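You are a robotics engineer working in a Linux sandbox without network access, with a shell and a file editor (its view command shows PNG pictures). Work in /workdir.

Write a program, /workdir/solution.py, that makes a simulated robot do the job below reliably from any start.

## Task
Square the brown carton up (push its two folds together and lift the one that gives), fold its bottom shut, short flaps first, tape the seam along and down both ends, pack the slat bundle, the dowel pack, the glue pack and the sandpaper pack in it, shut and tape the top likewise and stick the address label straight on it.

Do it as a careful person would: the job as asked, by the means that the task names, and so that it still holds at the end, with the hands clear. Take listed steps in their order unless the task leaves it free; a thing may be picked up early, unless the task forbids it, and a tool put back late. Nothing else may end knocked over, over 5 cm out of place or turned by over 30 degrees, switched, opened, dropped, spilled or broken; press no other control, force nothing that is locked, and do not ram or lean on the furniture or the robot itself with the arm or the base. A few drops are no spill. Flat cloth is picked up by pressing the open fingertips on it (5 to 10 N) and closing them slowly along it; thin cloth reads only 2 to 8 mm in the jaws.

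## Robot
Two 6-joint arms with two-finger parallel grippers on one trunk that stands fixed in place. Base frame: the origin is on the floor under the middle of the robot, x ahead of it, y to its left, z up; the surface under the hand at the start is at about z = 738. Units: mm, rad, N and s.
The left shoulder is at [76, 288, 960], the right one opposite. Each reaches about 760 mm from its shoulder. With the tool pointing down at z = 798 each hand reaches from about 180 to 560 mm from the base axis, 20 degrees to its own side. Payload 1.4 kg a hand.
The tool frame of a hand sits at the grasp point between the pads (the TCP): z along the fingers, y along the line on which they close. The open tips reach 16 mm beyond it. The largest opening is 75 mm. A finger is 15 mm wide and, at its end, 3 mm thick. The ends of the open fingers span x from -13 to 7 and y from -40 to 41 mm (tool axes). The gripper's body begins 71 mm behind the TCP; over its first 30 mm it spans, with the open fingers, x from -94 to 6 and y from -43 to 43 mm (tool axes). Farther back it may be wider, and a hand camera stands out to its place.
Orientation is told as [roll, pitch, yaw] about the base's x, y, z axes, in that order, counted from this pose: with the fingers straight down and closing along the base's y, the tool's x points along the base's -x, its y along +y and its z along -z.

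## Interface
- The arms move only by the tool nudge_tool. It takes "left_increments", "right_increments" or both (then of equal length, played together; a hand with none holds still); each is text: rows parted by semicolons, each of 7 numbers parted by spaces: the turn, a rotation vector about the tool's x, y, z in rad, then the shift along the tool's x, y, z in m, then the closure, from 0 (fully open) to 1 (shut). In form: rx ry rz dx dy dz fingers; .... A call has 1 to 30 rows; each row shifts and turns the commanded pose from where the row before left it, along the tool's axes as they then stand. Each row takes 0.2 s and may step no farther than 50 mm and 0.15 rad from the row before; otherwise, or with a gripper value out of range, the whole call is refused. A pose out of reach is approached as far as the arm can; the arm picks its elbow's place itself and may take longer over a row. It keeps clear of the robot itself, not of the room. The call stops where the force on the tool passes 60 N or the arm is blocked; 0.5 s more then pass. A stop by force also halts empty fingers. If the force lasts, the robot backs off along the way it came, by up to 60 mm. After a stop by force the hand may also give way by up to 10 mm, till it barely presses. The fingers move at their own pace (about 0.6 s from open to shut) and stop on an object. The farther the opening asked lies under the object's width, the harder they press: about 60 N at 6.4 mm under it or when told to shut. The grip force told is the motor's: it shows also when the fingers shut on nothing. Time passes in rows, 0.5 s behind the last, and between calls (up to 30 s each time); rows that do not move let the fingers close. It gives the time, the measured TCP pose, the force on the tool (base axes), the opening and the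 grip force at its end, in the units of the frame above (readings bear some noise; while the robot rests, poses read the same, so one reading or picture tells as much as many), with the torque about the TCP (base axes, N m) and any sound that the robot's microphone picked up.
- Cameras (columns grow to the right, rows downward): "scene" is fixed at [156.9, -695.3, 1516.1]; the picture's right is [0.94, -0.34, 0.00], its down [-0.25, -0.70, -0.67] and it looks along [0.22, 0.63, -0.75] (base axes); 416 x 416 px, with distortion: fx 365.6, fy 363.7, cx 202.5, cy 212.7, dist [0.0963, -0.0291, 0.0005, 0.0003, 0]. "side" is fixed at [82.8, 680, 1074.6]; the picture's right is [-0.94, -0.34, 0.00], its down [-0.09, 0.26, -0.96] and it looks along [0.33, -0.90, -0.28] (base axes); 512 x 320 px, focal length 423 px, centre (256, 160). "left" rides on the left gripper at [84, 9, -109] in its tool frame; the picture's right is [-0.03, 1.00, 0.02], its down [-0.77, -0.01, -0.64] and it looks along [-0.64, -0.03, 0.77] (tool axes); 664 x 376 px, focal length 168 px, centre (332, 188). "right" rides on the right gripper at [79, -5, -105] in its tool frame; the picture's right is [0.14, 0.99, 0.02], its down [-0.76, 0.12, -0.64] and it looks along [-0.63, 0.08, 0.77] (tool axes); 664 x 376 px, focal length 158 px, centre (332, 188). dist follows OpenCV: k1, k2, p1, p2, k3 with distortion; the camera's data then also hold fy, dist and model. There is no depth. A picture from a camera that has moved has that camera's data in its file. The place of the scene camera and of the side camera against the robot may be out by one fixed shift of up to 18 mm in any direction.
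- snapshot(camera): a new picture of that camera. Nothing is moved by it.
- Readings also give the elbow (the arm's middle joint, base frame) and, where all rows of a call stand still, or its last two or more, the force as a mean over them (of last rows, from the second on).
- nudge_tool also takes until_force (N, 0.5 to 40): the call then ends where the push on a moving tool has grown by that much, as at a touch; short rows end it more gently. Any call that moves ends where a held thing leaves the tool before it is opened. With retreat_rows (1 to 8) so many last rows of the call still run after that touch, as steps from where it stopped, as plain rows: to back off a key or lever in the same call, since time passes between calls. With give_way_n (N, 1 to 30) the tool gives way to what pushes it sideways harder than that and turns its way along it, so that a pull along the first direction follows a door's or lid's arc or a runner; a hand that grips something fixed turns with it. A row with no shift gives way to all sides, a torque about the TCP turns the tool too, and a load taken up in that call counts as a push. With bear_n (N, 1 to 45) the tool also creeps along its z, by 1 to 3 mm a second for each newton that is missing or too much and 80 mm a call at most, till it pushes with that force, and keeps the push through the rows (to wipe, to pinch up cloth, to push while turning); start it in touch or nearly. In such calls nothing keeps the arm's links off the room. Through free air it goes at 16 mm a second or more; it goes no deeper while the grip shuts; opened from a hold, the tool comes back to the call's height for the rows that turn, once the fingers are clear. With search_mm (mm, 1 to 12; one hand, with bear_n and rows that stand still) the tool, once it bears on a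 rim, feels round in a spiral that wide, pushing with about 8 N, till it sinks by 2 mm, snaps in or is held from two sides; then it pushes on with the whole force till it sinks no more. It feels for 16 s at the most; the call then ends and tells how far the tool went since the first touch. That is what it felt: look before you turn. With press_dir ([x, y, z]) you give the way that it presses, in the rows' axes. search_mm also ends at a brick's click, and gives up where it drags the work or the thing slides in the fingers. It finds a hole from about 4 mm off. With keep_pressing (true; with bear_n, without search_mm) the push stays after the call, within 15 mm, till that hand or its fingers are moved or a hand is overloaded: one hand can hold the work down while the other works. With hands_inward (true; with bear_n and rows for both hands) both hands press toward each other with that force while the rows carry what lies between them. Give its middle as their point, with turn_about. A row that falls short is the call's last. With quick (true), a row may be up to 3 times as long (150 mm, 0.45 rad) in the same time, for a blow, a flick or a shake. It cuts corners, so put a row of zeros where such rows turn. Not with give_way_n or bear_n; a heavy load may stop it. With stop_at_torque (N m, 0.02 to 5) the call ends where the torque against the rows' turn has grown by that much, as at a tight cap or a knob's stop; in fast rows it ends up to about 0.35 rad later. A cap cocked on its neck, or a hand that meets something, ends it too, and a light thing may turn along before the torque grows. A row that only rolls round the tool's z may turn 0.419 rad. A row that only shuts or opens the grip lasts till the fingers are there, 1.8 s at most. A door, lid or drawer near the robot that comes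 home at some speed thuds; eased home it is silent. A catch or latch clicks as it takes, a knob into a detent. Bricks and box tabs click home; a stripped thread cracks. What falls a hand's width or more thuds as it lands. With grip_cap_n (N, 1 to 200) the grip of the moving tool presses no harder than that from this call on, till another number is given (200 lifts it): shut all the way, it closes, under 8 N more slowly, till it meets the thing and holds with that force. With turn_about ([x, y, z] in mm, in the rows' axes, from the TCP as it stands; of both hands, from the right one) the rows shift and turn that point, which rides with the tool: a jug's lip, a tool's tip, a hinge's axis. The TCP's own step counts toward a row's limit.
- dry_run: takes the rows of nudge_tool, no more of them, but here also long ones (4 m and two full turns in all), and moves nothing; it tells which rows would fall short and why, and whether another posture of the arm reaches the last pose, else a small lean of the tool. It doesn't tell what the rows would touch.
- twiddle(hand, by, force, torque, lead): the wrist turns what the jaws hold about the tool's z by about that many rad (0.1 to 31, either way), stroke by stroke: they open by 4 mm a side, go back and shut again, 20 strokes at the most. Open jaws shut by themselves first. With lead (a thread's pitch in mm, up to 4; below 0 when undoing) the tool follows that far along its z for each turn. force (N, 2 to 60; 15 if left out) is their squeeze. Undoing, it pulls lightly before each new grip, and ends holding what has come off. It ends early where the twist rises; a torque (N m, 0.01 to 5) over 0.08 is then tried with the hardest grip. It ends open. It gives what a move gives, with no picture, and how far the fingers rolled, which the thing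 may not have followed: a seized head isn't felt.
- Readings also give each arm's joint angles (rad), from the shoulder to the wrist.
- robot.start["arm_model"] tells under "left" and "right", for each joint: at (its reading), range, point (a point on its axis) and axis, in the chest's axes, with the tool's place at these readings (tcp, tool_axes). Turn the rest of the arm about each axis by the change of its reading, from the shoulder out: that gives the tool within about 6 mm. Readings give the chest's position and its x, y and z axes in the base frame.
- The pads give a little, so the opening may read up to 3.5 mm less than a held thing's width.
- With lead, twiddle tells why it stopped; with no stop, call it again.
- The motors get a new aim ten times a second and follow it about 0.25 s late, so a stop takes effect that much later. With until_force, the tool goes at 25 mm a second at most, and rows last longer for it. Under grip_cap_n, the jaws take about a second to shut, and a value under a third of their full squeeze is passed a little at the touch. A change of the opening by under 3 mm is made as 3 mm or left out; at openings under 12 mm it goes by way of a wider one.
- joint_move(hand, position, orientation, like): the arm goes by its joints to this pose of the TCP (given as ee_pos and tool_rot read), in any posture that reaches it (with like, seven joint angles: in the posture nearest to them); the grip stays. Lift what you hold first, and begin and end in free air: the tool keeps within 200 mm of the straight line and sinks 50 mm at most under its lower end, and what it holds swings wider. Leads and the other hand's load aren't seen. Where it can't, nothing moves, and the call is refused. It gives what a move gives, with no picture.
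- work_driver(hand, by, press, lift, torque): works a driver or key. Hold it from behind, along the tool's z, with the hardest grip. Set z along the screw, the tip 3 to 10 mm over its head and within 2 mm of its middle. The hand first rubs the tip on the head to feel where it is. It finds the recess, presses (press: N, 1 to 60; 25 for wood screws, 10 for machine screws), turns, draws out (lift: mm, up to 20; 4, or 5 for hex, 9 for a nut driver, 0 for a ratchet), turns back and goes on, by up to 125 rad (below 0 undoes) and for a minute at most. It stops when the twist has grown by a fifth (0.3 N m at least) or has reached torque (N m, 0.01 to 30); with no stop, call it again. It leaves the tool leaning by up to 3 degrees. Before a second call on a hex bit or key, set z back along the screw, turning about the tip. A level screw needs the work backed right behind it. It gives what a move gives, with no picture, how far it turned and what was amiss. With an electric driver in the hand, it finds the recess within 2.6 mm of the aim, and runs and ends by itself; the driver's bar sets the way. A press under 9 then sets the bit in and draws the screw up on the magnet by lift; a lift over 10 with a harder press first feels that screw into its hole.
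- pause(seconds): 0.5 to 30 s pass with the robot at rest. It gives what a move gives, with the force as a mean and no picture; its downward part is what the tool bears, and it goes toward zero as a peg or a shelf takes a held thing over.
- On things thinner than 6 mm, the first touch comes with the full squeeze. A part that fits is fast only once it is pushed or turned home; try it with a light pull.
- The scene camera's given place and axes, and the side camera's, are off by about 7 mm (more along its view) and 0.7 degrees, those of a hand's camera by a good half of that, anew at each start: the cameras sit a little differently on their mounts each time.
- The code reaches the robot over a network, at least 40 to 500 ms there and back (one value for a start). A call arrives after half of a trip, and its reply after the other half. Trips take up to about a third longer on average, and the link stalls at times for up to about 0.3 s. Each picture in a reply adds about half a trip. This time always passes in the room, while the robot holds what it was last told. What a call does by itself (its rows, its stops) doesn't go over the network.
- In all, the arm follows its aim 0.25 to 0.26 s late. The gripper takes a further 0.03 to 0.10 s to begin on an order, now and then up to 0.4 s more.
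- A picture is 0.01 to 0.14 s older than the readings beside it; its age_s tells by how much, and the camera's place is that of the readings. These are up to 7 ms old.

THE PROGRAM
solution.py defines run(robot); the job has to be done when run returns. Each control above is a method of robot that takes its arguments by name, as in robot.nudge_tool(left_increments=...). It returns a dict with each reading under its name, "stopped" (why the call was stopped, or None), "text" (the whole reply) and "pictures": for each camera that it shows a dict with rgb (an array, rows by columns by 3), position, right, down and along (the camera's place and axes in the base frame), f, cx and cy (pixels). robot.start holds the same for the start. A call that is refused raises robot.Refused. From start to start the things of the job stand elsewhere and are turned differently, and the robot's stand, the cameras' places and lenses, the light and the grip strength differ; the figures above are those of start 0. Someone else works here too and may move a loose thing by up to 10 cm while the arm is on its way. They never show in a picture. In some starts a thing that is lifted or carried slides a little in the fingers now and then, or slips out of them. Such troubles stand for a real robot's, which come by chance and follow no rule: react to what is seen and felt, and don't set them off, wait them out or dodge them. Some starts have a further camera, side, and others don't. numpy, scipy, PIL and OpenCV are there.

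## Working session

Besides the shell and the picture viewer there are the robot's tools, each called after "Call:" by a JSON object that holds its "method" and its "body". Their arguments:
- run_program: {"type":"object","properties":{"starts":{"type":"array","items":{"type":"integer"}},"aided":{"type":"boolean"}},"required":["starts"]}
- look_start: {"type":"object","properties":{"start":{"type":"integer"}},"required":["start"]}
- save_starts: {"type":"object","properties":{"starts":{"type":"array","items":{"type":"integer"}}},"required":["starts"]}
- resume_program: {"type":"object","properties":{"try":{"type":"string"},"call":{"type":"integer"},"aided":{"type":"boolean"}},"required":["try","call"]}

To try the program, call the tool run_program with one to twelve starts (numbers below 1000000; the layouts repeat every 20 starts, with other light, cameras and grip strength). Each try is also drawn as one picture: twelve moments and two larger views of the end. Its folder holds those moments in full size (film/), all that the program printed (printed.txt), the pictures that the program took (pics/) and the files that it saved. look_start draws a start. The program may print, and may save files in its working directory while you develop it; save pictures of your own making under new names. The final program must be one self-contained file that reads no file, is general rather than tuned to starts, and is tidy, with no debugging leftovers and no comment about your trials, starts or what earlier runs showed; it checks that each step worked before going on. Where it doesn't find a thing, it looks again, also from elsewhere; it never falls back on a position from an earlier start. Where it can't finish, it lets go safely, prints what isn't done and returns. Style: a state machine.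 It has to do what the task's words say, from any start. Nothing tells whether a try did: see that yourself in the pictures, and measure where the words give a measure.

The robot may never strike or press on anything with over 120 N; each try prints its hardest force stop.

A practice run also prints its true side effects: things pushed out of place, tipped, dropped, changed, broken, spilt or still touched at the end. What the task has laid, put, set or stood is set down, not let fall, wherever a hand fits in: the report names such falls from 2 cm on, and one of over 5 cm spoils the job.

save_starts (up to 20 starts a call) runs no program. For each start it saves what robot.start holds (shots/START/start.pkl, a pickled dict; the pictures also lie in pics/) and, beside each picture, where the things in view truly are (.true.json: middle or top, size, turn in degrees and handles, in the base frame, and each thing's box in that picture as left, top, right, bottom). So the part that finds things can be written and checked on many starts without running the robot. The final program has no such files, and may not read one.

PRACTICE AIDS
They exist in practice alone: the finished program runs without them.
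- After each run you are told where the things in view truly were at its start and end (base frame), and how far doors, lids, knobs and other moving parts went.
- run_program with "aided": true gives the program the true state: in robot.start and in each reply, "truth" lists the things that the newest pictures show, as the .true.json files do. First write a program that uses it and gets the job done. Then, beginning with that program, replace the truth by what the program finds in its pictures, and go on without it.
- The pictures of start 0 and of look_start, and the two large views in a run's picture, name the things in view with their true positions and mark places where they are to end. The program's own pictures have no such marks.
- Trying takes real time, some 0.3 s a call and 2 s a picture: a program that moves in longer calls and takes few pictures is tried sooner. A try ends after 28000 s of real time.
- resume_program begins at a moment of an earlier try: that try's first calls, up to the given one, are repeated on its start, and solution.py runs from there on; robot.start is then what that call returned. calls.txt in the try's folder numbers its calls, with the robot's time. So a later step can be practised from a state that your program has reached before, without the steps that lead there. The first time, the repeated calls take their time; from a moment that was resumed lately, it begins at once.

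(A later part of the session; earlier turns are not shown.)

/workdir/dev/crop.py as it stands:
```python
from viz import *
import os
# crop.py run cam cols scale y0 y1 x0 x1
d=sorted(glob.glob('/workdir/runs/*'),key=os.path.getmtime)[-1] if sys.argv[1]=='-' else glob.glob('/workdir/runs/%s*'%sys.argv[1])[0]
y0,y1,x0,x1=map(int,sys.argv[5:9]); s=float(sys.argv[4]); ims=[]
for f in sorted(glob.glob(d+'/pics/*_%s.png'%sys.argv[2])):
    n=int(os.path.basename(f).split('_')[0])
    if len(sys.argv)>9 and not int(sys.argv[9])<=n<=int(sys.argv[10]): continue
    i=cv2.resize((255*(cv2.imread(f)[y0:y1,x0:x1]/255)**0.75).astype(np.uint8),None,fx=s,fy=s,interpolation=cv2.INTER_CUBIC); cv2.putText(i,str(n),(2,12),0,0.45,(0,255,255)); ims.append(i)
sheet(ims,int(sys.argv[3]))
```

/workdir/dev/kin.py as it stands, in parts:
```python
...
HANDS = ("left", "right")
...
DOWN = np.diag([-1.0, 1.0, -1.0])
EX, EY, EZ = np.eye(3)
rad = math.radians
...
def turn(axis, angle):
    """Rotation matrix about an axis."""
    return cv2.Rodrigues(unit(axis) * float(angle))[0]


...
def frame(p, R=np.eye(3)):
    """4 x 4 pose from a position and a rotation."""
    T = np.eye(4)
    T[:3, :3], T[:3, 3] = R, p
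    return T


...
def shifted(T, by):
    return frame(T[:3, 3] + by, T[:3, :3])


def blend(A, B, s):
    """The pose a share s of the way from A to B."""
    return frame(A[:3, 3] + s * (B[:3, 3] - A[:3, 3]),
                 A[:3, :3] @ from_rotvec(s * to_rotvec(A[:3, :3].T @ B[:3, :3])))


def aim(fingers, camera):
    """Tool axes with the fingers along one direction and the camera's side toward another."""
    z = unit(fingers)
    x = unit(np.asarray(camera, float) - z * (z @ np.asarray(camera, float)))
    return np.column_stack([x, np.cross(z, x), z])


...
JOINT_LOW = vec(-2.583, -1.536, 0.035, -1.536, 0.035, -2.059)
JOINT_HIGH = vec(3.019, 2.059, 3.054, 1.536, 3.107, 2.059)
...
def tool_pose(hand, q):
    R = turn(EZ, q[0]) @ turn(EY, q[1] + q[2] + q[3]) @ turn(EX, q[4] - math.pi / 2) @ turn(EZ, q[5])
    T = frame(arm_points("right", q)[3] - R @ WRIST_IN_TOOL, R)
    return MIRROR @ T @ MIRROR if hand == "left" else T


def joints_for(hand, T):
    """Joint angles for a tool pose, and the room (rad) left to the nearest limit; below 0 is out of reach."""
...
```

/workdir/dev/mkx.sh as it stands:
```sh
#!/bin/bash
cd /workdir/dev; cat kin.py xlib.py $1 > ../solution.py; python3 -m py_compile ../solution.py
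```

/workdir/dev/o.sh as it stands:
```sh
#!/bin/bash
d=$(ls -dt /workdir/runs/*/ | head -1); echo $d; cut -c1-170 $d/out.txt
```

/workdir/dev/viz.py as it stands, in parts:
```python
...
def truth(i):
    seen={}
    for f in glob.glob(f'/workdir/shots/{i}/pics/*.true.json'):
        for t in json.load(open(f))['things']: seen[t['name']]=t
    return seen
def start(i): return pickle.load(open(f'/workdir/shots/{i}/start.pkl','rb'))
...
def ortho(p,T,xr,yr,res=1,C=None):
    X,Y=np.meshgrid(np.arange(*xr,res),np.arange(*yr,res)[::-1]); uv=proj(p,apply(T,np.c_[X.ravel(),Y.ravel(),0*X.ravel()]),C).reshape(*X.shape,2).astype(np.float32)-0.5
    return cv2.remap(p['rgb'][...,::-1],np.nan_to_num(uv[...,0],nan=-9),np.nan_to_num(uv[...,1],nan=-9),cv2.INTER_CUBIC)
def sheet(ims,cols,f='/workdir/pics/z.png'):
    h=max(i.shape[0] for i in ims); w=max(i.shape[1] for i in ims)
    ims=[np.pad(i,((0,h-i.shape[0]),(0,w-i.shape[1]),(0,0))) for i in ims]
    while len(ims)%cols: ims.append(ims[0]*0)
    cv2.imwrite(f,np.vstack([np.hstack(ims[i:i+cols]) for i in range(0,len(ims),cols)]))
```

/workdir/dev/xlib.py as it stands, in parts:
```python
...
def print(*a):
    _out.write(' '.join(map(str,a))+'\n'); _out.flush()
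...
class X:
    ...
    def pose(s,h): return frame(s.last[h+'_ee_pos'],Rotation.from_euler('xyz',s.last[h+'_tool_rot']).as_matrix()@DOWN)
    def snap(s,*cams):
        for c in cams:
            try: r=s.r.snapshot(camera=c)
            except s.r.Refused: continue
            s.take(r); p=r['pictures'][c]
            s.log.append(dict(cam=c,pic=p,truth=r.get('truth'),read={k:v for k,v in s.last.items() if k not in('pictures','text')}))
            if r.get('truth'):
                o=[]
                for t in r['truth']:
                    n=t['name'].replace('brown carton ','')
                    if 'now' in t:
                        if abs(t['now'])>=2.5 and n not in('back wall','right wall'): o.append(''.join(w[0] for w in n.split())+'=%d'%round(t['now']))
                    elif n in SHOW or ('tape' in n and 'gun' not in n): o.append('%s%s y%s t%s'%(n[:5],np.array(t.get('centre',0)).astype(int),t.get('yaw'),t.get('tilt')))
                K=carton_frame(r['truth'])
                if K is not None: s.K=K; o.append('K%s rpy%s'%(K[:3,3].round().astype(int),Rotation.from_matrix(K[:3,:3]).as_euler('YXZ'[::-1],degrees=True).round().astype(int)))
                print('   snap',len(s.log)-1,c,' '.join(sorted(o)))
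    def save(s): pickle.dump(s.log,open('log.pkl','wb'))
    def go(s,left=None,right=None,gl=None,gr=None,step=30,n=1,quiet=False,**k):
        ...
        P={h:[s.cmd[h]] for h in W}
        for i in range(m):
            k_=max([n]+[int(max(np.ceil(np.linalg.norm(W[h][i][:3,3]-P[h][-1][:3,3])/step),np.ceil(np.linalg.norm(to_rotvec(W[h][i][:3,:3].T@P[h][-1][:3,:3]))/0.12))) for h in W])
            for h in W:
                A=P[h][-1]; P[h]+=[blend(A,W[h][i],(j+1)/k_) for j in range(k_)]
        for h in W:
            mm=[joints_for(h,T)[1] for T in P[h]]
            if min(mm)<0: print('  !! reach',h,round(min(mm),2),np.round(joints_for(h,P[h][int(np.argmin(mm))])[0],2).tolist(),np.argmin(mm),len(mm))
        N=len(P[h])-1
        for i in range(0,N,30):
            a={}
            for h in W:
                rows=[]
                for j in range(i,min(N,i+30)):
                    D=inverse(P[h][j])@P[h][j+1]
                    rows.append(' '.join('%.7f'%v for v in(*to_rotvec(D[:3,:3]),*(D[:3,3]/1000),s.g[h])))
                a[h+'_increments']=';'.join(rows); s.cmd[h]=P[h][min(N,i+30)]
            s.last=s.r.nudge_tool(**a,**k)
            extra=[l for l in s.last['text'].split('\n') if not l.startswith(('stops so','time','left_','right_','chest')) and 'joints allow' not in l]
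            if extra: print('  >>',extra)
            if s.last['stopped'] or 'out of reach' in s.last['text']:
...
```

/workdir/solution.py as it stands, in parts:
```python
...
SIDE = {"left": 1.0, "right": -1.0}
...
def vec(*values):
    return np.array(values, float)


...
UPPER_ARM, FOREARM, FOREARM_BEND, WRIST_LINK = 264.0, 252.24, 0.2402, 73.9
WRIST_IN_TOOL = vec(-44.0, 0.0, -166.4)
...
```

Call:
{"method": "run_program", "body": {"starts": [9], "aided": true}}

```text
start 9: the program ran to its end; ended at 59 s after 34 calls; force stops 0; side effects: carton left is still touched; tape gun is still touched; picture: runs/026_start9/film.png
truly, at the start (base frame, mm): brown carton middle [412.0, -93.0, 738.0], turned -84.0 degrees; slat bundle middle [380.0, 155.0, 748.0], turned 173.0 degrees; brown carton inside top [367.0, -98.0, 825.0], turned -84.0 degrees; dowel pack middle [625.0, -21.0, 754.0], turned -53.0 degrees; glue pack middle [542.0, 182.0, 755.0], turned -47.0 degrees; sandpaper pack middle [424.0, 291.0, 750.0], turned -135.0 degrees; address label middle [603.0, -431.0, 812.0], turned -123.0 degrees; brown carton front bottom flap middle [319.0, -104.0, 738.0], turned to 0.0 degrees (shut 90.0, open 0.0); brown carton left bottom flap middle [319.0, -69.0, 745.0], turned to 0.0 degrees (shut 90.0, open 0.0); brown carton back bottom flap middle [337.0, -273.0, 748.0], turned to 0.0 degrees (shut 90.0, open 0.0); brown carton left wall middle [408.0, -59.0, 745.0], turned to 2.0 degrees (shut 90.0, open 0.0); brown carton back wall middle [431.0, -262.0, 748.0], turned to 178.0 degrees (shut 90.0, open 0.0); brown carton left top flap middle [497.0, -49.0, 745.0], turned to 0.0 degrees (shut 90.0, open 0.0); brown carton front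 top flap middle [505.0, -83.0, 738.0], turned to 0.0 degrees (shut 90.0, open 0.0); brown carton back top flap middle [524.0, -252.0, 748.0], turned to 0.0 degrees (shut 90.0, open 0.0); red tape gun middle [315.0, -515.0, 766.0], turned 58.0 degrees
truly, at the end (base frame, mm): brown carton middle [412.0, -94.0, 738.0], turned -84.0 degrees; slat bundle middle [380.0, 155.0, 748.0], turned 173.0 degrees; brown carton inside top [368.0, -99.0, 825.0], turned -84.0 degrees; dowel pack middle [625.0, -21.0, 754.0], turned -53.0 degrees; glue pack middle [542.0, 182.0, 755.0], turned -47.0 degrees; sandpaper pack middle [424.0, 291.0, 750.0], turned -135.0 degrees; address label middle [603.0, -431.0, 812.0], turned -123.0 degrees; red tape gun middle [524.0, -242.0, 861.0], turned 113.0 degrees; brown carton left wall middle [408.0, -59.0, 745.0], turned to 2.0 degrees (shut 90.0, open 0.0); brown carton left top flap middle [498.0, -49.0, 745.0], turned to 0.0 degrees (shut 90.0, open 0.0); brown carton front top flap middle [505.0, -83.0, 738.0], turned to 0.0 degrees (shut 90.0, open 0.0); brown carton left bottom flap middle [319.0, -69.0, 745.0], turned to 0.0 degrees (shut 90.0, open 0.0); brown carton back top flap middle [525.0, -252.0, 748.0], turned to 0.4 degrees (shut 90.0, open 0.0); brown carton front bottom flap middle [319.0, -105.0, 738.0], turned to -0.0 degrees (shut 90.0, open 0.0); brown carton back wall middle [431.0, -263.0, 748.0], turned to 178.0 degrees (shut 90.0, open 0.0); label feeder middle [624.0, -446.0, 774.0], turned -123.0 degrees
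truly, parts that move: brown carton front bottom flap turns from 90 (shut) to 0 (open) degrees: 0 at the start, 0 to 0 on the way, -0 at the end; brown carton left bottom flap turns from 90 (shut) to 0 (open) degrees: 0 at the start, 0 to 0 on the way, 0 at the end; brown carton back bottom flap turns from 90 (shut) to 0 (open) degrees: 0 at the start, 0 to 0 on the way, 0 at the end; brown carton left wall turns from 90 (shut) to 0 (open) degrees: 2 at the start, 2 to 2 on the way, 2 at the end; brown carton back wall turns from 90 (shut) to 0 (open) degrees: 178 at the start, 178 to 178 on the way, 178 at the end; brown carton left top flap turns from 90 (shut) to 0 (open) degrees: 0 at the start, 0 to 0 on the way, 0 at the end; brown carton front top flap turns from 90 (shut) to 0 (open) degrees: 0 at the start, 0 to 0 on the way, 0 at the end; brown carton back top flap turns from 90 (shut) to 0 (open) degrees: 0 at the start, 0 to 0.5 on the way, 0.4 at the end
```

```bash
cd /workdir/dev && ./o.sh | grep -v snap; python3 crop.py - left 3 2 90 230 140 340 1 99
```

```text
/workdir/runs/026_start9/
l t 7.7 at [435.6   9.2 757.6] err [  9.4 -16.1  35.6] [-5.1 -1.3 -0.3] F [-1.3, 2.3, 10.6] w 0.0 
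r t 7.7 at [ 301.8 -566.3  763. ] err [-1.5  0.4  0. ] [0.  0.2 0.1] F [-0.3, 0.6, 0.2] w 21.8 
[70, 0, 60] 10 0 -> [68.1  3.8 64.3] tilt 11 F [ 0.5  0.3 -2.8] w 21.8
[70, 0, 22] 10 0 -> [68.3  6.4 28.6] tilt 10 F [ 0.1 -0.3 -4.7] w 21.8
[70, 0, 22] 10 8 -> [66.   3.4 24.6] tilt 11 F [0.2 0.6 3.9] w 21.8
[10, 0, 22] 10 8 -> [17. -2. 25.] tilt 9 F [-0.2 -0.6  4.8] w 21.8
[-10, 0, 55] 10 0 -> [-11.7  -0.3  54. ] tilt 11 F [-0.3  0.2 -3.7] w 21.8
[70, 0, 60] 55 0 -> [69.5  1.4 60.7] tilt 55 F [-1.1 -0.9 -3.7] w 21.8
[70, 0, 22] 55 0 -> [70.7  2.5 26. ] tilt 55 F [-0.5  0.5 -3. ] w 21.8
[70, 0, 22] 55 8 -> [69.3  1.5 23.5] tilt 55 F [-1.3  0.   3.5] w 21.8
[10, 0, 22] 55 8 -> [22.3  6.2 24.2] tilt 54 F [1.4 0.5 4.2] w 21.8
[-10, 0, 55] 55 0 -> [-9.9 -0.8 54.3] tilt 55 F [-0.1  0.3 -5. ] w 21.8
[70, 0, 60] 88 0 -> [69.4  0.9 61.8] tilt 87 F [-1.1 -0.7 -5.6] w 21.8
[70, 0, 22] 88 0 -> [72.3  3.6 29.3] tilt 87 F [-0.7 -0.5 -2.9] w 21.8
[70, 0, 22] 88 8 -> [81.2  6.5 21.3] tilt 84 F [-0.7 -1.1  6.3] w 21.8
[10, 0, 22] 88 8 -> [31.6 14.2 22. ] tilt 84 F [2.2 0.1 6.1] w 21.8
[-10, 0, 55] 88 0 -> [-9.4  0.  53. ] tilt 88 F [ 1.2 -0.2 -3.1] w 21.8
```

View /workdir/pics/z.png

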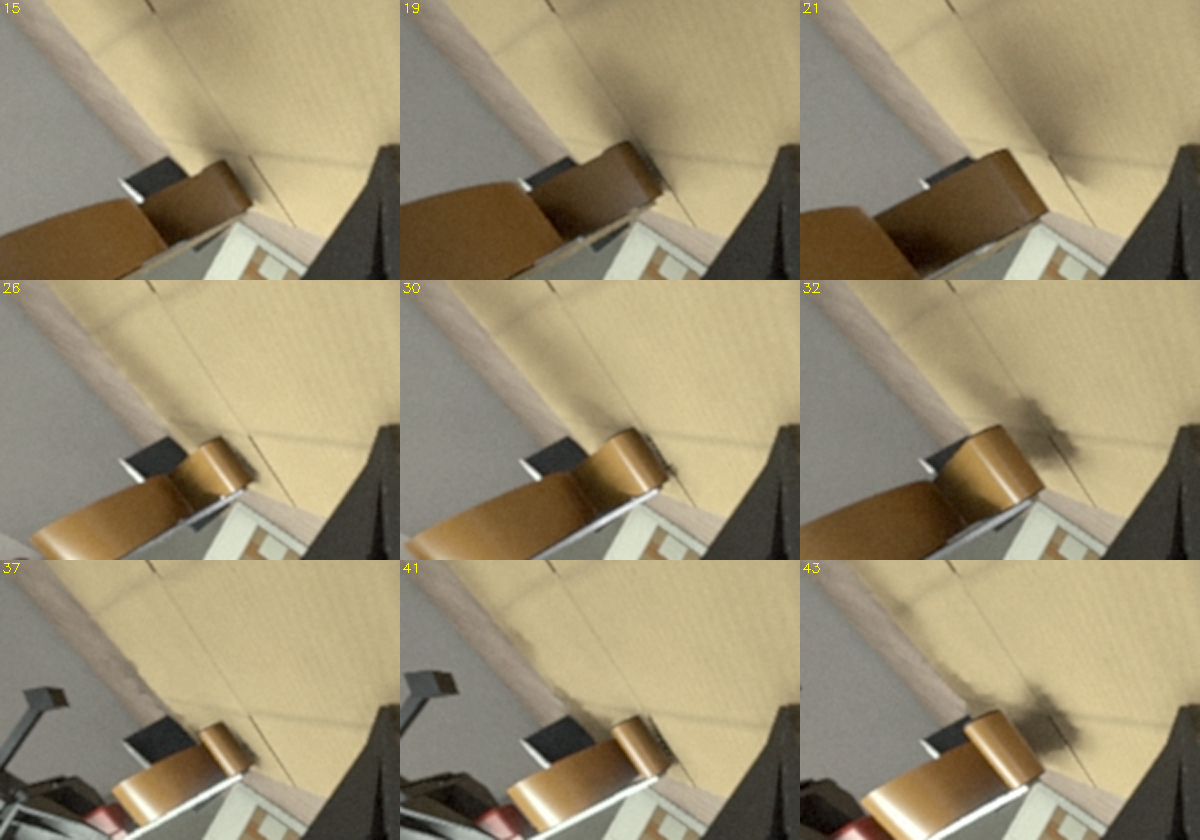

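```bash
cd /workdir/dev && cp x1.py x_tape.py
cat > x1.py <<'E'
def main(x):
    x.go(left=frame([330,380,960],DOWN),right=shifted(x.pose('right'),[0,-20,110]),gr=0,quiet=True)
    x.snap('side','scene')
    K=frame(x.K[:3,3],aim(EZ,x.K[:3,2]))
    def H(K,p,a): return K@frame(p,aim([math.cos(rad(a)),0,-math.sin(rad(a))],EY))
    x.go(right=H(K,[-165,0,170],45),quiet=True)
    x.go(right=H(K,[-165,0,115],35),quiet=True); x.snap('right')
    x.go(right=H(K,[-108,0,95],30),step=10); x.snap('right')
    x.go(right=H(K,[-105,0,110],30),gr=1,n=4); x.snap('scene')
    x.go(right=H(K,[-90,0,190],45),step=10); x.snap('scene')
    x.go(right=H(K,[-90,0,215],60),step=10); x.snap('scene')
    x.go(right=H(K,[-90,0,212],75),step=10); x.snap('scene')
    x.go(right=H(K,[-90,0,180],86),step=10); x.snap('scene')
    x.go(right=H(K,[-80,0,155],92),step=10); x.snap('scene')
    x.go(gr=0,n=3); x.snap('scene','side')
E
./mkx.sh x1.py; python3 fake.py 019; tail -1 ../runs/019*/calls.txt
```

```text
1:  !! reach right -0.17 [-0.13, 0.48, 1.53, 1.7, 0.57, 1.32] 17 18
5:  !! reach right -0.48 [1.33, -0.44, 2.28, 0.88, 2.26, 2.54] 13 14
7:  !! reach right -0.5 [1.42, -0.41, 2.59, 0.49, 2.44, 2.56] 2 3
10:  !! reach right -0.5 [1.42, -0.41, 2.59, 0.49, 2.44, 2.56] 0 8
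14:  !! reach right -0.16 [1.19, -0.27, 2.71, -0.07, 2.38, 2.21] 0 5
18:  !! reach right -0.17 [1.07, -0.34, 2.28, 0.57, 2.17, 2.22] 7 10
22:  !! reach right -0.17 [0.97, -0.21, 1.92, 0.96, 1.98, 2.23] 2 4
26:  !! reach right -0.17 [0.93, -0.15, 1.8, 1.08, 1.91, 2.23] 0 4
30:  !! reach right -0.13 [0.84, 0.03, 1.56, 1.34, 1.72, 2.19] 0 5
34:  !! reach right -0.08 [0.78, 0.15, 1.52, 1.41, 1.61, 2.14] 0 4
38:  !! reach right -0.04 [0.74, 0.26, 1.49, 1.42, 1.55, 2.1] 0 4
fake done
121 175.8 s snapshot
```

Call:
{"method": "resume_program", "body": {"try": "019_start5", "call": 121, "aided": true}}

```text
start 5: the program ran to its end; ended at 180 s after 2 calls; force stops 0; side effects: none; picture: runs/027_start5/film.png
truly, at the start (base frame, mm): brown carton middle [253.0, 16.0, 743.0], turned -90.0 degrees; slat bundle middle [331.0, 262.0, 752.0], turned -170.0 degrees; brown carton inside top [208.0, 16.0, 829.0], turned -90.0 degrees; dowel pack middle [310.0, 343.0, 756.0], turned -34.0 degrees; glue pack middle [477.0, 31.0, 757.0], turned 16.0 degrees; sandpaper pack middle [522.0, 357.0, 752.0], turned -97.0 degrees; address label middle [512.0, -216.0, 816.0], turned -84.0 degrees; brown carton back wall middle [253.0, -154.0, 752.0], turned to 178.0 degrees (shut 90.0, open 0.0); brown carton back top flap middle [347.0, -154.0, 752.0], turned to 0.0 degrees (shut 90.0, open 0.0); brown carton left wall middle [252.0, 51.0, 749.0], turned to 2.0 degrees (shut 90.0, open 0.0); brown carton front top flap middle [346.0, 16.0, 743.0], turned to 0.0 degrees (shut 90.0, open 0.0); brown carton back bottom flap middle [160.0, -154.0, 752.0], turned to 0.0 degrees (shut 90.0, open 0.0); brown carton left top flap middle [342.0, 51.0, 749.0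], turned to 0.0 degrees (shut 90.0, open 0.0); brown carton front bottom flap middle [159.0, 15.0, 743.0], turned to 0.0 degrees (shut 90.0, open 0.0); brown carton left bottom flap middle [162.0, 51.0, 749.0], turned to 0.0 degrees (shut 90.0, open 0.0); label feeder middle [538.0, -213.0, 778.0], turned -84.0 degrees
truly, at the end (base frame, mm): brown carton middle [370.0, -33.0, 743.0], turned -84.0 degrees; slat bundle middle [339.0, 345.0, 752.0], turned -178.0 degrees; brown carton inside top [326.0, -37.0, 829.0], turned -84.0 degrees; dowel pack middle [304.0, 389.0, 756.0], turned 2.0 degrees; glue pack middle [565.0, -5.0, 757.0], turned 43.0 degrees; sandpaper pack middle [522.0, 357.0, 752.0], turned -97.0 degrees; address label middle [512.0, -216.0, 816.0], turned -84.0 degrees; brown carton back wall middle [371.0, -42.0, 916.0], turned to 93.2 degrees (shut 90.0, open 0.0); brown carton right wall middle [384.0, -159.0, 829.0], turned to 86.8 degrees (shut 90.0, open 0.0); brown carton back top flap middle [465.0, -32.0, 916.0], turned to -0.2 degrees (shut 90.0, open 0.0); brown carton right top flap middle [473.0, -149.0, 829.0], turned to -0.2 degrees (shut 90.0, open 0.0); brown carton back bottom flap middle [278.0, -52.0, 916.0], turned to 0.0 degrees (shut 90.0, open 0.0); brown carton right bottom flap middle [294.0, -168.0, 829.0], turned to 0.0 degrees (shut 90.0, open 0.0); label feeder middle [538.0, -213.0, 778.0], turned -84.0 degrees; brown carton front top flap middle [464.0, -23.0, 744.0], turned to 1.3 degrees (shut 90.0, open 0.0); brown carton front bottom flap middle [277.0, -43.0, 743.0], turned to 1.0 degrees (shut 90.0, open 0.0)
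truly, parts that move: brown carton back wall turns from 90 (shut) to 0 (open) degrees: 178 at the start, 69.4 to 178 on the way, 93.2 at the end; brown carton back top flap turns from 90 (shut) to 0 (open) degrees: 0 at the start, -0.2 to 0 on the way, -0.2 at the end; brown carton left wall turns from 90 (shut) to 0 (open) degrees: 2 at the start, 2 to 110.6 on the way, 86.8 at the end; brown carton front top flap turns from 90 (shut) to 0 (open) degrees: 0 at the start, 0 to 1.3 on the way, 1.3 at the end; brown carton back bottom flap turns from 90 (shut) to 0 (open) degrees: 0 at the start, 0 to 0 on the way, 0 at the end; brown carton left top flap turns from 90 (shut) to 0 (open) degrees: 0 at the start, 0 to 1.2 on the way, 1.2 at the end; brown carton front bottom flap turns from 90 (shut) to 0 (open) degrees: 0 at the start, 0 to 1 on the way, 1 at the end; brown carton left bottom flap turns from 90 (shut) to 0 (open) degrees: 0 at the start, 0 to 1.2 on the way, 1.2 at the end
```

```bash
cd /workdir/dev && ./o.sh; python3 sheet.py - 5 260
```

```text
/workdir/runs/027_start5/
  !! reach right -0.17 [-0.13, 0.47, 1.53, 1.7, 0.57, 1.32] 17 18
  >> ['right hand out of reach, approached as far as the arm can: row 16 (row 16: joint 4 at its end (1 is at the shoulder); short by 7.0 mm and 0.0 rad)']
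   snap 0 scene K[371 -37 829] rpy[ 6  0 90] lw=87
/workdir/runs/027_start5 2
```

View /workdir/pics/z.png

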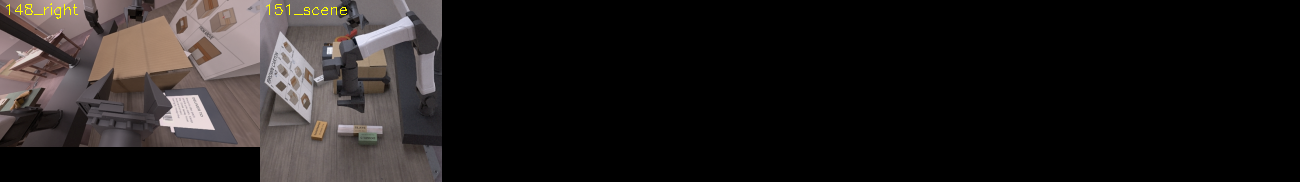

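```bash
cd /workdir/dev && python3 - <<'E'
from viz import *
D=pickle.load(open('/workdir/runs/009_start5/dry.pkl','rb'))
print(type(D),len(D)); 
for d in (D[0],D[300]): print([ (type(k).__name__, k if isinstance(k,str) else '') for k in d])
L=pickle.load(open('/workdir/runs/019_start5/log.pkl','rb'))
def grid(im,xr,yr,res,st=100):
    im=np.ascontiguousarray((255*(im/255)**0.7).astype(np.uint8))
    for x in range(xr[0],xr[1],st):
        u=int((x-xr[0])/res); cv2.line(im,(u,0),(u,im.shape[0]),(0,120,0),1); cv2.putText(im,str(x),(u+1,10),0,0.3,(0,255,255))
    for y in range(yr[0],yr[1],st):
        v=int((yr[1]-y)/res); cv2.line(im,(0,v),(im.shape[1],v),(0,120,0),1); cv2.putText(im,str(y),(1,v-1),0,0.3,(0,255,255))
    return im
xr,yr=(-200,300),(-600,600)
ims=[grid(ortho(l['pic'],frame([0,0,893]),xr,yr,2),xr,yr,2) for l in (L[0],L[1])]
for i in (9,14): ims.append(grid(ortho(start(i)['pictures']['scene'],frame([0,0,893]),xr,yr,2),xr,yr,2))
sheet(ims,4)
E
```

```text
<class 'list'> 700
[('str', 'A'), ('str', 'B'), ('str', 'text')]
[('str', 'A'), ('str', 'B'), ('str', 'text')]
```

View /workdir/pics/z.png

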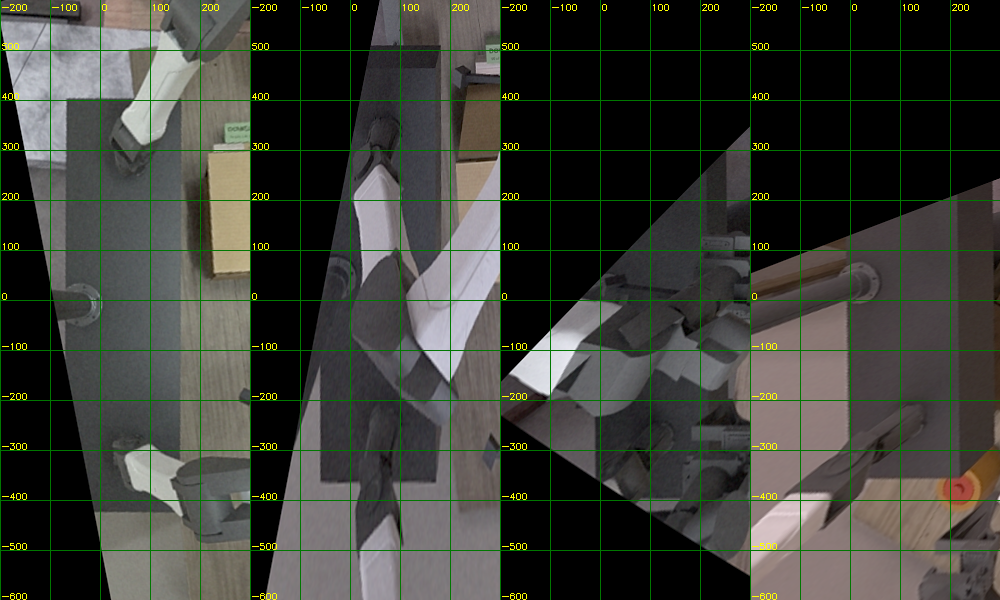

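```bash
cd /workdir/dev && cat > body.py <<'E'


# ---------------------------------------------------------------- the robot's shape
def _rod(a, b, r0, r1, n):
    return [[*(np.array(a) + (np.array(b) - a) * s), r0 + (r1 - r0) * s] for s in np.linspace(0, 1, n)]


# Balls (x, y, z, radius) in tool axes. Those of a finger are for shut jaws, on the side of +y.
FINGER_BALLS = np.array([[-3, 0, 10, 6], [-5, 1, -4, 9], [-6, 3, -22, 12], [-28, 3, -24, 11], [-10, 6, -46, 17],
                         [-38, 6, -48, 16], [-62, 6, -56, 13]], float)
HAND_BALLS = np.array([[x, y, -86, 22] for x in (-12, -44, -76) for y in (-25, 25)]
                      + _rod((-44, 0, -115), (-44, 0, -175), 34, 38, 3)
                      + _rod((5, 0, -135), (55, 0, -128), 12, 12, 3) + [[84, 0, -114, 24]], float)


def arm_balls(hand, q, opening):
    """Balls that cover an arm, for many postures at once: (postures, balls, 4)."""
    q = np.atleast_2d(q)
    zero = np.zeros(len(q))
    out = np.stack([np.cos(q[:, 0]), np.sin(q[:, 0]), zero], 1)
    across = np.stack([-out[:, 1], out[:, 0], zero], 1)
    along = lambda lean: np.sin(lean)[:, None] * out + np.cos(lean)[:, None] * EZ
    shoulder = vec(60, -300, 960) + 20 * out
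    elbow = shoulder + UPPER_ARM * along(q[:, 1])
    knee = elbow + 75 * along(q[:, 1] + q[:, 2] - 0.9)
    wrist = elbow + FOREARM * along(q[:, 1] + q[:, 2] - FOREARM_BEND)
    lean = q[:, 1:4].sum(1)
    link, x0 = along(lean), along(lean + math.pi / 2)
    c5, s5, c6, s6 = (f(q[:, j:j + 1]) for j in (4, 5) for f in (np.cos, np.sin))
    y0, z = s5 * across - c5 * link, c5 * across + s5 * link
    axes = np.stack([c6 * x0 + s6 * y0, c6 * y0 - s6 * x0, z], 1)
    finger = FINGER_BALLS + (0, opening / 2, 0, 0)
    local = np.vstack([finger, finger * (1, -1, 1, 1), HAND_BALLS])
    places = [(wrist + WRIST_LINK * link)[:, None] + (local[:, :3] - WRIST_IN_TOOL) @ axes]
    radii = [local[:, 3]]
    for a, b, n, r in ((wrist + WRIST_LINK * link - 42 * x0, wrist, 2, 42), (wrist, knee, 5, 36), (elbow, shoulder, 6, 42)):
        places.append(a[:, None] + (b - a)[:, None] * np.linspace(0, 1, n)[None, :, None])
        radii.append(np.full(n, float(r)))
    places = np.concatenate(places, 1) * (1, -SIDE[hand], 1)
    return np.concatenate([places, np.broadcast_to(np.concatenate(radii)[None, :, None], places.shape[:2] + (1,))], 2)


def gap_to_box(balls, pose, half):
    """Distance of each ball from a box; below 0 inside it."""
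    d = np.abs((balls[..., :3] - pose[:3, 3]) @ pose[:3, :3]) - half
    return np.linalg.norm(np.maximum(d, 0), axis=-1) + np.minimum(d.max(-1), 0) - balls[..., 3]


def gap_between(a, b):
    """Least distance between two sets of balls, for each posture."""
    d = np.linalg.norm(a[:, :, None, :3] - b[:, None, :, :3], axis=-1) - a[:, :, None, 3] - b[:, None, :, 3]
    return d.min((1, 2))
E
cat > t3.py <<'E'
from viz import *
exec(open('body.py').read())
import re,collections
D=pickle.load(open('/workdir/runs/009_start5/dry.pkl','rb'))
for i in (0,1,2,300,301): print(type(D[i]['A']),D[i]['text'][:420].replace('\n','|'))
E
python3 t3.py; sed -n '/def main/,$p' ../runs/009*/solution.py 2>/dev/null | head -40; ls ../runs/009*
```

```text
<class 'dict'> every row is in reach
<class 'dict'> right hand would fall short: row 15, 16, 17, 18, 19, 20 (row 15: the arm would meet the robot's body; short by 3.0 mm and 0.017 rad; no clear posture reaches the last pose from here; it does with the tool turned by [0.401, 0.297, 0.14] rad about the base axes)
<class 'dict'> every row is in reach
<class 'dict'> every row is in reach
<class 'dict'> right hand would fall short: row 20 (row 20: the arm would meet the other arm; short by 6.0 mm and 0.017 rad; another posture of the arm reaches the last pose)
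def main(x):
    rng=np.random.default_rng(0); D=[]
    x.go(frame([330,330,930],DOWN),frame([330,-330,930],DOWN),gl=1,gr=1)
    def ok(h,A,B): return min(joints_for(h,blend(A,B,s))[1] for s in np.linspace(0,1,12))>0.03
    def rnd(h,lo,hi):
        while True:
            z=unit(rng.normal(size=3)+[0.3,-0.5*SIDE[h],-0.8])
            if z[2]>0.1: continue
            B=frame(rng.uniform(lo,hi),aim(z,rng.normal(size=3)+[-.7,0,0]))
            if ok(h,x.cmd[h],B): return B
    t=time.time()
    for i in range(250):
        B=rnd('right',[130,-600,750],[380,100,900])
        r=x.r.dry_run(right_increments=rowsto(x.cmd['right'],B,20))
        D.append(dict(A=dict(x.cmd),B={'right':B},text=r['text']))
    print(time.time()-t)
    for i in range(450):
        B=rnd('right',[280,-60,780],[480,60,1000]); L=rnd('left',B[:3,3]-60,B[:3,3]+60)
        r=x.r.dry_run(right_increments=rowsto(x.cmd['right'],B,20),left_increments=rowsto(x.cmd['left'],L,20))
        D.append(dict(A=dict(x.cmd),B={'right':B,'left':L},text=r['text']))
    print(time.time()-t, list(r))
    x.snap('left','right')
    pickle.dump(D,open('dry.pkl','wb'))
calls.txt
dry.pkl
film
film.png
log.pkl
out.txt
pics
printed.txt
solution.py
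```

```bash
cd /workdir/dev && cat > t3.py <<'E'
from viz import *
exec(open('body.py').read())
import re,collections
D=pickle.load(open('/workdir/runs/009_start5/dry.pkl','rb'))
def balls(d,h,s): return arm_balls(h,joints_for(h,blend(d['A'][h],d['B'][h],s))[0],0)
hit=[];free=[]
for d in D[:250]:
    m=re.search(r"\(row (\d+): the arm would meet the robot's body; short by ([\d.]+)",d['text'])
    L=np.linalg.norm(d['A']['right'][:3,3]-d['B']['right'][:3,3])
    if m: hit.append(balls(d,'right',int(m[1])/20-float(m[2])/L)[0])
    elif 'every row' in d['text']: free.append(balls(d,'right',1)[0])
hit=np.array(hit);free=np.array(free); print(len(hit),len(free))
def g(p,B): return gap_to_box(B,frame([p[0]-150,0,(p[2]+p[3])/2]),vec(150,p[1],(p[3]-p[2])/2))[:,:-3]
r=least_squares(lambda p:g(p,hit).min(1),[170,430,760,850],loss='soft_l1',f_scale=3); print(r.x)
G=g(r.x,hit); 
for k in sorted(set(G.argmin(1))): print(k,np.sort(G.min(1)[G.argmin(1)==k]))
G=g(r.x,free); print('free',np.sort(G.min(1))[:12],G.argmin(1)[np.argsort(G.min(1))[:12]])
hit=[];free=[]
for d in D[250:]:
    m=re.findall(r"\(row (\d+): the arm would meet the other arm; short by ([\d.]+)",d['text'])
    s=(min(int(k[0]) for k in m)-0.5)/20 if m else 1
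    a,b=balls(d,'left',s),balls(d,'right',s)
    dd=np.linalg.norm(a[0][:,None,:3]-b[0][None,:,:3],axis=-1)-a[0][:,None,3]-b[0][None,:,3]
    if m: hit.append((dd.min(),*sorted(np.unravel_index(dd.argmin(),dd.shape))))
    elif 'every row' in d['text']: free.append((dd.min(),*sorted(np.unravel_index(dd.argmin(),dd.shape))))
hit=np.array(hit);free=np.array(free); print(len(hit),len(free),np.percentile(hit[:,0],[0,5,25,50,75,95,100]),np.percentile(free[:,0],[0,5,25,50]))
print(hit[np.argsort(-hit[:,0])[:14]].astype(int).tolist()); print(free[np.argsort(free[:,0])[:10]].astype(int).tolist())
E
python3 t3.py
```

```text
76 174
[167.5 442.4 760.  852.4]
0 [ -5.6  -3.4  -2.7  -1.5  -0.8   1.9   3.1   3.9   6.1  22.1  23.3  28.7  36.3  54.1  74.4  88.3 101. ]
1 [ 5.7 98.6]
2 [-1.7]
3 [25.2]
4 [-2.4 -0.2  1.   7.3]
14 [-10.8  -5.4   0.   70.5]
15 [ 6.2 69.6 79.2]
16 [-7.3  2.1]
17 [6.9]
18 [-0.7  2.2]
19 [-10.3  -4.1  -3.6  -3.3  14.4  15.5]
21 [-5.3]
26 [-12.1 -11.1 -11.   -9.8  -9.4  -9.   -9.   -8.   -7.8  -7.6  -7.4  -7.3  -7.3  -6.9  -6.5  -6.5  -4.2  -4.1  -2.8  -2.   -1.4  -0.5  -0.4  -0.3   0.6   0.9   1.9   2.8  10.6  16.9  17.8]
27 [-11.2]
free [-14.5 -14.5 -13.2  -8.6  -6.8  -6.1  -2.7  -0.4  -0.3   0.4   0.6   0.7] [14 26 26 14 11 26 22  0  0  0 26 14]
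141 298 [-47.4 -32.3 -22.3  -8.6   2.5  16.6  31.7] [-63.1 -31.4 -17.4   0.6]
[[31, 27, 27], [31, 27, 27], [27, 19, 27], [22, 19, 27], [21, 27, 27], [17, 15, 17], [17, 27, 27], [16, 22, 27], [14, 15, 27], [12, 26, 28], [12, 27, 27], [12, 27, 27], [12, 15, 27], [11, 27, 27]]
[[-63, 21, 22], [-58, 27, 28], [-50, 22, 22], [-43, 18, 20], [-41, 14, 26], [-40, 26, 27], [-40, 22, 28], [-37, 15, 20], [-35, 24, 27], [-35, 15, 26]]
```

```bash
cd /workdir/dev && cat > t4.py <<'E'
from viz import *
exec(open('body.py').read())
import re,collections
D=pickle.load(open('/workdir/runs/009_start5/dry.pkl','rb'))
def Q(d,h,s): return joints_for(h,blend(d['A'][h],d['B'][h],s))[0]
for d in D[:250]:
    m=re.search(r"\(row (\d+): the arm would meet the robot's body; short by ([\d.]+)",d['text'])
    L=np.linalg.norm(d['A']['right'][:3,3]-d['B']['right'][:3,3])
    if m:
        q=Q(d,'right',int(m[1])/20-float(m[2])/L); B=arm_balls('right',q,0)[0]
        g=gap_to_box(B,frame([17,0,800]),vec(150,442,52))[:-3].min()
        if g>12: print(int(g),m[1],m[2],'tip',B[0,:3],'cam',B[26,:3],'wr',B[28,:3],np.round(q,2).tolist())
E
python3 t4.py
```

```text
36 16 8.0 tip [ 202.6 -266.   876. ] cam [ 132.5 -292.3 1007.7] wr [ 249.9 -217.1 1119.8] [0.41, -0.17, 2.39, 1.01, 1.69, -0.12]
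25 15 5.0 tip [ 191.9 -306.   873. ] cam [ 138.9 -344.8 1009.5] wr [ 103.  -205.6 1071.3] [1.14, -0.57, 2.84, 0.98, 2.2, -0.61]
79 9 12.0 tip [ 257.6 -305.6  887.4] cam [ 131.7 -306.2  971.8] wr [ 192.7 -209.7 1098.5] [0.6, -0.33, 2.6, 0.68, 2.26, -0.12]
18 13 6.0 tip [ 222.  -156.7  820.1] cam [  96.7 -198.5  894.2] wr [ 165.7 -221.4 1058.8] [0.64, -0.36, 2.8, 0.22, 1.58, 0.49]
99 14 6.0 tip [ 261.5 -246.2  899.8] cam [ 138.4 -285.8  978.8] wr [ 190.6 -234.9 1141.6] [0.46, -0.47, 2.5, 0.72, 1.79, -0.09]
70 9 3.0 tip [ 249.7 -325.1  872. ] cam [ 128.8 -328.2  963.2] wr [ 190.4 -236.4 1090.7] [0.45, -0.39, 2.67, 0.62, 2.15, -0.25]
101 10 5.0 tip [ 260.9 -284.   904.6] cam [ 137.5 -300.8  990.8] wr [ 217.6 -321.5 1150.1] [-0.14, -0.42, 2.44, 0.81, 1.32, -0.03]
71 9 5.0 tip [ 273.1 -330.6  867.5] cam [ 149.1 -313.1  952.7] wr [ 199.4 -410.  1084.7] [-0.67, -0.22, 2.58, 0.55, 0.94, 0.14]
14 18 8.0 tip [262.   30.9 819.5] cam [286.  -22.8 959.1] wr [ 179.3   60.6 1051.5] [1.25, 0.58, 1.78, 0.73, 1.87, -1.16]
88 10 17.0 tip [ 246.9 -201.1  903.1] cam [ 127.7 -251.7  981.6] wr [ 199.  -255.5 1145. ] [0.31, -0.48, 2.49, 0.72, 1.39, 0.13]
17 13 14.0 tip [ 222.7 -251.5  820.4] cam [ 113.6 -327.1  893.4] wr [ 218.6 -344.4 1048.7] [-0.27, -0.15, 2.71, 0.51, 0.94, -0.43]
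74 12 9.0 tip [ 235.6 -262.2  895. ] cam [ 141.9 -295.8 1009.1] wr [ 257.9 -383.1 1105.6] [-0.4, -0.11, 2.4, 0.97, 0.96, 0.05]
29 20 12.0 tip [169.9  35.9 887. ] cam [ 162.4  -14.7 1029.6] wr [  31.1   -8.2 1070.1] [1.67, 0.26, 2.17, 0.51, 2.25, -1.35]
22 15 12.0 tip [ 190.1 -435.   869.1] cam [ 142.9 -306.7  934.4] wr [ 301.5 -315.7 1042.6] [-0.06, 0.16, 2.43, 0.91, 2.48, 0.53]
15 20 8.0 tip [ 154.  -283.   887.9] cam [ 129.7 -239.3 1030.9] wr [ 204.   -78.6 1021.9] [0.99, 0.3, 2.36, 1.28, 1.97, -0.04]
54 12 9.0 tip [ 225.9 -258.5  866.3] cam [ 126.1 -331.9  953.5] wr [ 235.6 -330.6 1105.2] [-0.17, -0.26, 2.52, 0.82, 1.08, -0.41]
23 20 6.0 tip [ 188.4 -166.6  872.9] cam [  97.1 -175.7  993.4] wr [ 124.  -301.2 1056. ] [-0.02, -0.83, 2.97, 0.58, 0.93, 1.15]
```

```bash
cd /workdir/dev && python3 - <<'E'
s=open('body.py').read()
s=s.replace("- 42 * x0","- 58 * x0").replace("def arm_balls(hand, q, opening):","def arm_balls(hand, q, opening, carried=NO_BALLS):").replace("np.vstack([finger, finger * (1, -1, 1, 1), HAND_BALLS])","np.vstack([carried, finger, finger * (1, -1, 1, 1), HAND_BALLS])")
s=s.replace("\n\ndef arm_balls","""NO_BALLS = np.zeros((0, 4))
TRUNK = [(frame((45, 0, 426)), vec(122, 442, 426)), (frame((-40, 0, 1300)), vec(45, 45, 450))]


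def arm_balls""")
s+='''

def gap_to_self(hand, balls):
    """Least distance of an arm from the trunk, and of its hand from its own upper arm."""
    foot = np.broadcast_to(vec(60, 300 * SIDE[hand], 900, 55), (len(balls), 1, 4))
    own = gap_between(balls[:, :-13], np.concatenate([balls[:, -6:], foot], 1))
    return np.min([own] + [gap_to_box(balls[:, :-3], *box).min(1) for box in TRUNK], 0)


def find_path(start, goal, gap, margin=18.0):
    """Postures from start to goal that keep clear, by two trees that grow toward each other; None if there is none."""
    low, high = JOINT_LOW + (0, 0, 0.4, 0.03, 0.2, 0.03), JOINT_HIGH - (0, 0, 0.03, 0.03, 0.2, 0.03)
    ends = np.array([start, goal])
    end_gaps = np.minimum(gap(ends) - 3, margin)

    def free(a, b):
        q = np.linspace(a, b, int(np.abs(a - b).max() / 0.03) + 2)
        from_ends = np.abs(q[:, None] - ends).max(-1)
        return (gap(q) >= np.minimum(margin, (end_gaps + 60 * from_ends).min(1))).all()

    path = [start, goal] if free(start, goal) else None
    trees, rng = ([[start]], [[goal]]), np.random.default_rng(0)
    for attempt in range(3000):
        if path:
            break
        tree, other = trees[attempt % 2], trees[1 - attempt % 2]
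        q = np.clip(start + rng.random() * (goal - start) + rng.normal(size=6) * rng.uniform(0.1, 0.9), low, high)
        branch = min(tree, key=lambda b: np.abs(b[-1] - q).sum())
        q = branch[-1] + (q - branch[-1]) * min(1.0, 0.5 / np.abs(q - branch[-1]).max())
        if free(branch[-1], q):
            tree.append(branch + [q])
            meet = min(other, key=lambda b: np.abs(b[-1] - q).sum())
            if free(q, meet[-1]):
                path = (tree[-1] + meet[::-1])[::1 if attempt % 2 == 0 else -1]
    if path and len(path) > 2:
        path = [q for a, b in zip(path, path[1:]) for q in np.linspace(a, b, 4, endpoint=False)] + [goal]
        for _ in range(60):
            i, j = sorted(rng.choice(len(path), 2, replace=False))
            if free(path[i], path[j]):
                path[i:j + 1] = np.linspace(path[i], path[j], j - i + 1)
    return path
'''
open('body.py','w').write(s)
s=open('xlib.py').read()
s=s.replace("    def save(s)","""    def boxes(s):
        b=[(frame([400,0,s.table-50]),vec(900,900,50))]
        for n,t in s.truth.items():
            if 'size' in t and 'centre' in t and n!='brown carton' and n not in s.skip: b.append((frame(t['centre'],turn(EZ,rad(t['yaw']))),np.array(t['size'])/2))
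        if s.Kbox is not None: b.append((s.K@frame(s.Kbox[0]),vec(*s.Kbox[1])))
        return b
    skip=(); Kbox=((0,0,0),(89,124,136)); table=741; carried={h:NO_BALLS for h in HANDS}
    def gap(s,h):
        o='left' if h=='right' else 'right'; O=arm_balls(o,joints_for(o,s.pose(o))[0],s.last[o+'_gripper_width'],s.carried[o]); bx=s.boxes()
        def f(q):
            B=arm_balls(h,q,75*(1-s.g[h]),s.carried[h])
            return np.min([gap_to_self(h,B),gap_between(B,O)-10]+[gap_to_box(B,*b).min(1) for b in bx],0)
        return f
    def travel(s,h,T,g=None):
        if g is not None: s.g[h]=g
        q,m=joints_for(h,T)
        if m<0: print('!! travel goal',h,round(m,2),np.round(q,2).tolist())
        p=find_path(joints_for(h,s.cmd[h])[0],q,s.gap(h))
        if p is None: print('!! no path',h); raise StopIteration
        s.go(**{h:[tool_pose(h,k) for a,b in zip(p,p[1:]) for k in np.linspace(a,b,int(abs(a-b).max()/0.07)+2)[1:]]},step=40,quiet=True)
    def save(s)""")
s=s.replace("        N=len(P[h])-1\n","""        N=len(P[h])-1
        BB={k:arm_balls(k,[joints_for(k,T)[0] for T in P.get(k,[s.cmd[k]])],75*(1-s.g[k])) for k in HANDS}
        gg=[gap_between(BB['left'],BB['right']).min()-10]+[gap_to_self(k,BB[k]).min() for k in HANDS]
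        if min(gg)<5: print('  !! self',np.array(gg))
""")
open('xlib.py','w').write(s)
E
sed -i 's/cat kin.py xlib.py/cat kin.py body.py xlib.py/' mkx.sh
cat > x1.py <<'E'
def main(x):
    x.snap('side','scene')
    K=frame(x.K[:3,3],aim(EZ,x.K[:3,2]))
    def H(K,p,a): return K@frame(p,aim([math.cos(rad(a)),0,-math.sin(rad(a))],-EY))
    x.travel('right',H(K,[-165,0,115],35),0); x.snap('right')
    x.go(right=H(K,[-108,0,95],30),step=10); x.snap('right')
    x.go(right=H(K,[-105,0,110],30),gr=1,n=4); x.snap('scene')
    x.go(right=H(K,[-90,0,190],45),step=10); x.snap('scene')
    x.go(right=H(K,[-90,0,215],60),step=10); x.snap('scene')
    x.go(right=H(K,[-90,0,212],75),step=10); x.snap('scene')
    x.go(right=H(K,[-90,0,180],86),step=10); x.snap('scene')
    x.go(right=H(K,[-80,0,155],92),step=10); x.snap('scene')
    x.go(gr=0,n=3); x.snap('scene','side')
E
./mkx.sh x1.py; time python3 fake.py 027; tail -1 ../runs/027*/calls.txt
```

```text
3:  !! self [226.1  84.2  -7.2]
7:  !! self [247.1  84.2  -7.2]
fake done
123 179.8 s snapshot
real	0m0.606s
user	0m0.729s
sys	0m0.069s
```

```bash
cd /workdir/dev && sed -i 's/\[-165,0,115\],35/[-150,0,125],40/; s/,0,\([0-9]*\)\],/,25,\1],/' x1.py && ./mkx.sh x1.py && python3 fake.py 027
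```

```text
fake done
```

Call:
{"method": "resume_program", "body": {"try": "027_start5", "call": 123, "aided": true}}

```text
start 5: the program ran to its end; ended at 205 s after 22 calls; force stops 0; side effects: carton is still touched; carton back bottom is still touched; picture: runs/028_start5/film.png
truly, at the start (base frame, mm): brown carton middle [253.0, 16.0, 743.0], turned -90.0 degrees; slat bundle middle [331.0, 262.0, 752.0], turned -170.0 degrees; brown carton inside top [208.0, 16.0, 829.0], turned -90.0 degrees; dowel pack middle [310.0, 343.0, 756.0], turned -34.0 degrees; glue pack middle [477.0, 31.0, 757.0], turned 16.0 degrees; sandpaper pack middle [522.0, 357.0, 752.0], turned -97.0 degrees; address label middle [512.0, -216.0, 816.0], turned -84.0 degrees; brown carton back wall middle [253.0, -154.0, 752.0], turned to 178.0 degrees (shut 90.0, open 0.0); brown carton back top flap middle [347.0, -154.0, 752.0], turned to 0.0 degrees (shut 90.0, open 0.0); brown carton left wall middle [252.0, 51.0, 749.0], turned to 2.0 degrees (shut 90.0, open 0.0); brown carton front top flap middle [346.0, 16.0, 743.0], turned to 0.0 degrees (shut 90.0, open 0.0); brown carton back bottom flap middle [160.0, -154.0, 752.0], turned to 0.0 degrees (shut 90.0, open 0.0); brown carton left top flap middle [342.0, 51.0, 749.0], turned to 0.0 degrees (shut 90.0, open 0.0); brown carton front bottom flap middle [159.0, 15.0, 743.0], turned to 0.0 degrees (shut 90.0, open 0.0); brown carton left bottom flap middle [162.0, 51.0, 749.0], turned to 0.0 degrees (shut 90.0, open 0.0); label feeder middle [538.0, -213.0, 778.0], turned -84.0 degrees
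truly, at the end (base frame, mm): brown carton middle [161.0, -22.0, 877.0], turned -90.0 degrees; slat bundle middle [339.0, 345.0, 752.0], turned -178.0 degrees; brown carton inside top [247.0, -22.0, 924.0], turned -90.0 degrees; dowel pack middle [304.0, 389.0, 756.0], turned 2.0 degrees; glue pack middle [567.0, -4.0, 757.0], turned 44.0 degrees; sandpaper pack middle [522.0, 357.0, 752.0], turned -97.0 degrees; address label middle [512.0, -216.0, 816.0], turned -84.0 degrees; brown carton back bottom flap middle [333.0, -49.0, 975.0], turned to -3.9 degrees (shut 90.0, open 0.0); brown carton back wall middle [333.0, -49.0, 881.0], turned to 99.0 degrees (shut 90.0, open 0.0); brown carton left bottom flap middle [245.0, 86.0, 969.0], turned to 1.2 degrees (shut 90.0, open 0.0); brown carton right bottom flap middle [244.0, -157.0, 969.0], turned to 0.0 degrees (shut 90.0, open 0.0); brown carton front bottom flap middle [160.0, -22.0, 971.0], turned to 0.9 degrees (shut 90.0, open 0.0); brown carton left wall middle [247.0, 86.0, 879.0], turned to 81.0 degrees (shut 90.0, open 0.0); brown carton right wall middle [247.0, -157.0, 879.0], turned to 81.0 degrees (shut 90.0, open 0.0); brown carton back top flap middle [335.0, -49.0, 788.0], turned to -0.2 degrees (shut 90.0, open 0.0); brown carton left top flap middle [250.0, 87.0, 789.0], turned to -0.5 degrees (shut 90.0, open 0.0)
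truly, parts that move: brown carton back wall turns from 90 (shut) to 0 (open) degrees: 178 at the start, 90.2 to 178 on the way, 99 at the end; brown carton back top flap turns from 90 (shut) to 0 (open) degrees: 0 at the start, -0.2 to 0 on the way, -0.2 at the end; brown carton left wall turns from 90 (shut) to 0 (open) degrees: 2 at the start, 2 to 89.8 on the way, 81 at the end; brown carton front top flap turns from 90 (shut) to 0 (open) degrees: 0 at the start, 0 to 1.3 on the way, 1.3 at the end; brown carton back bottom flap turns from 90 (shut) to 0 (open) degrees: 0 at the start, -23.8 to 0 on the way, -3.9 at the end; brown carton left top flap turns from 90 (shut) to 0 (open) degrees: 0 at the start, -0.5 to 1.2 on the way, -0.5 at the end; brown carton front bottom flap turns from 90 (shut) to 0 (open) degrees: 0 at the start, 0 to 1 on the way, 0.9 at the end; brown carton left bottom flap turns from 90 (shut) to 0 (open) degrees: 0 at the start, 0 to 1.2 on the way, 1.2 at the end
```

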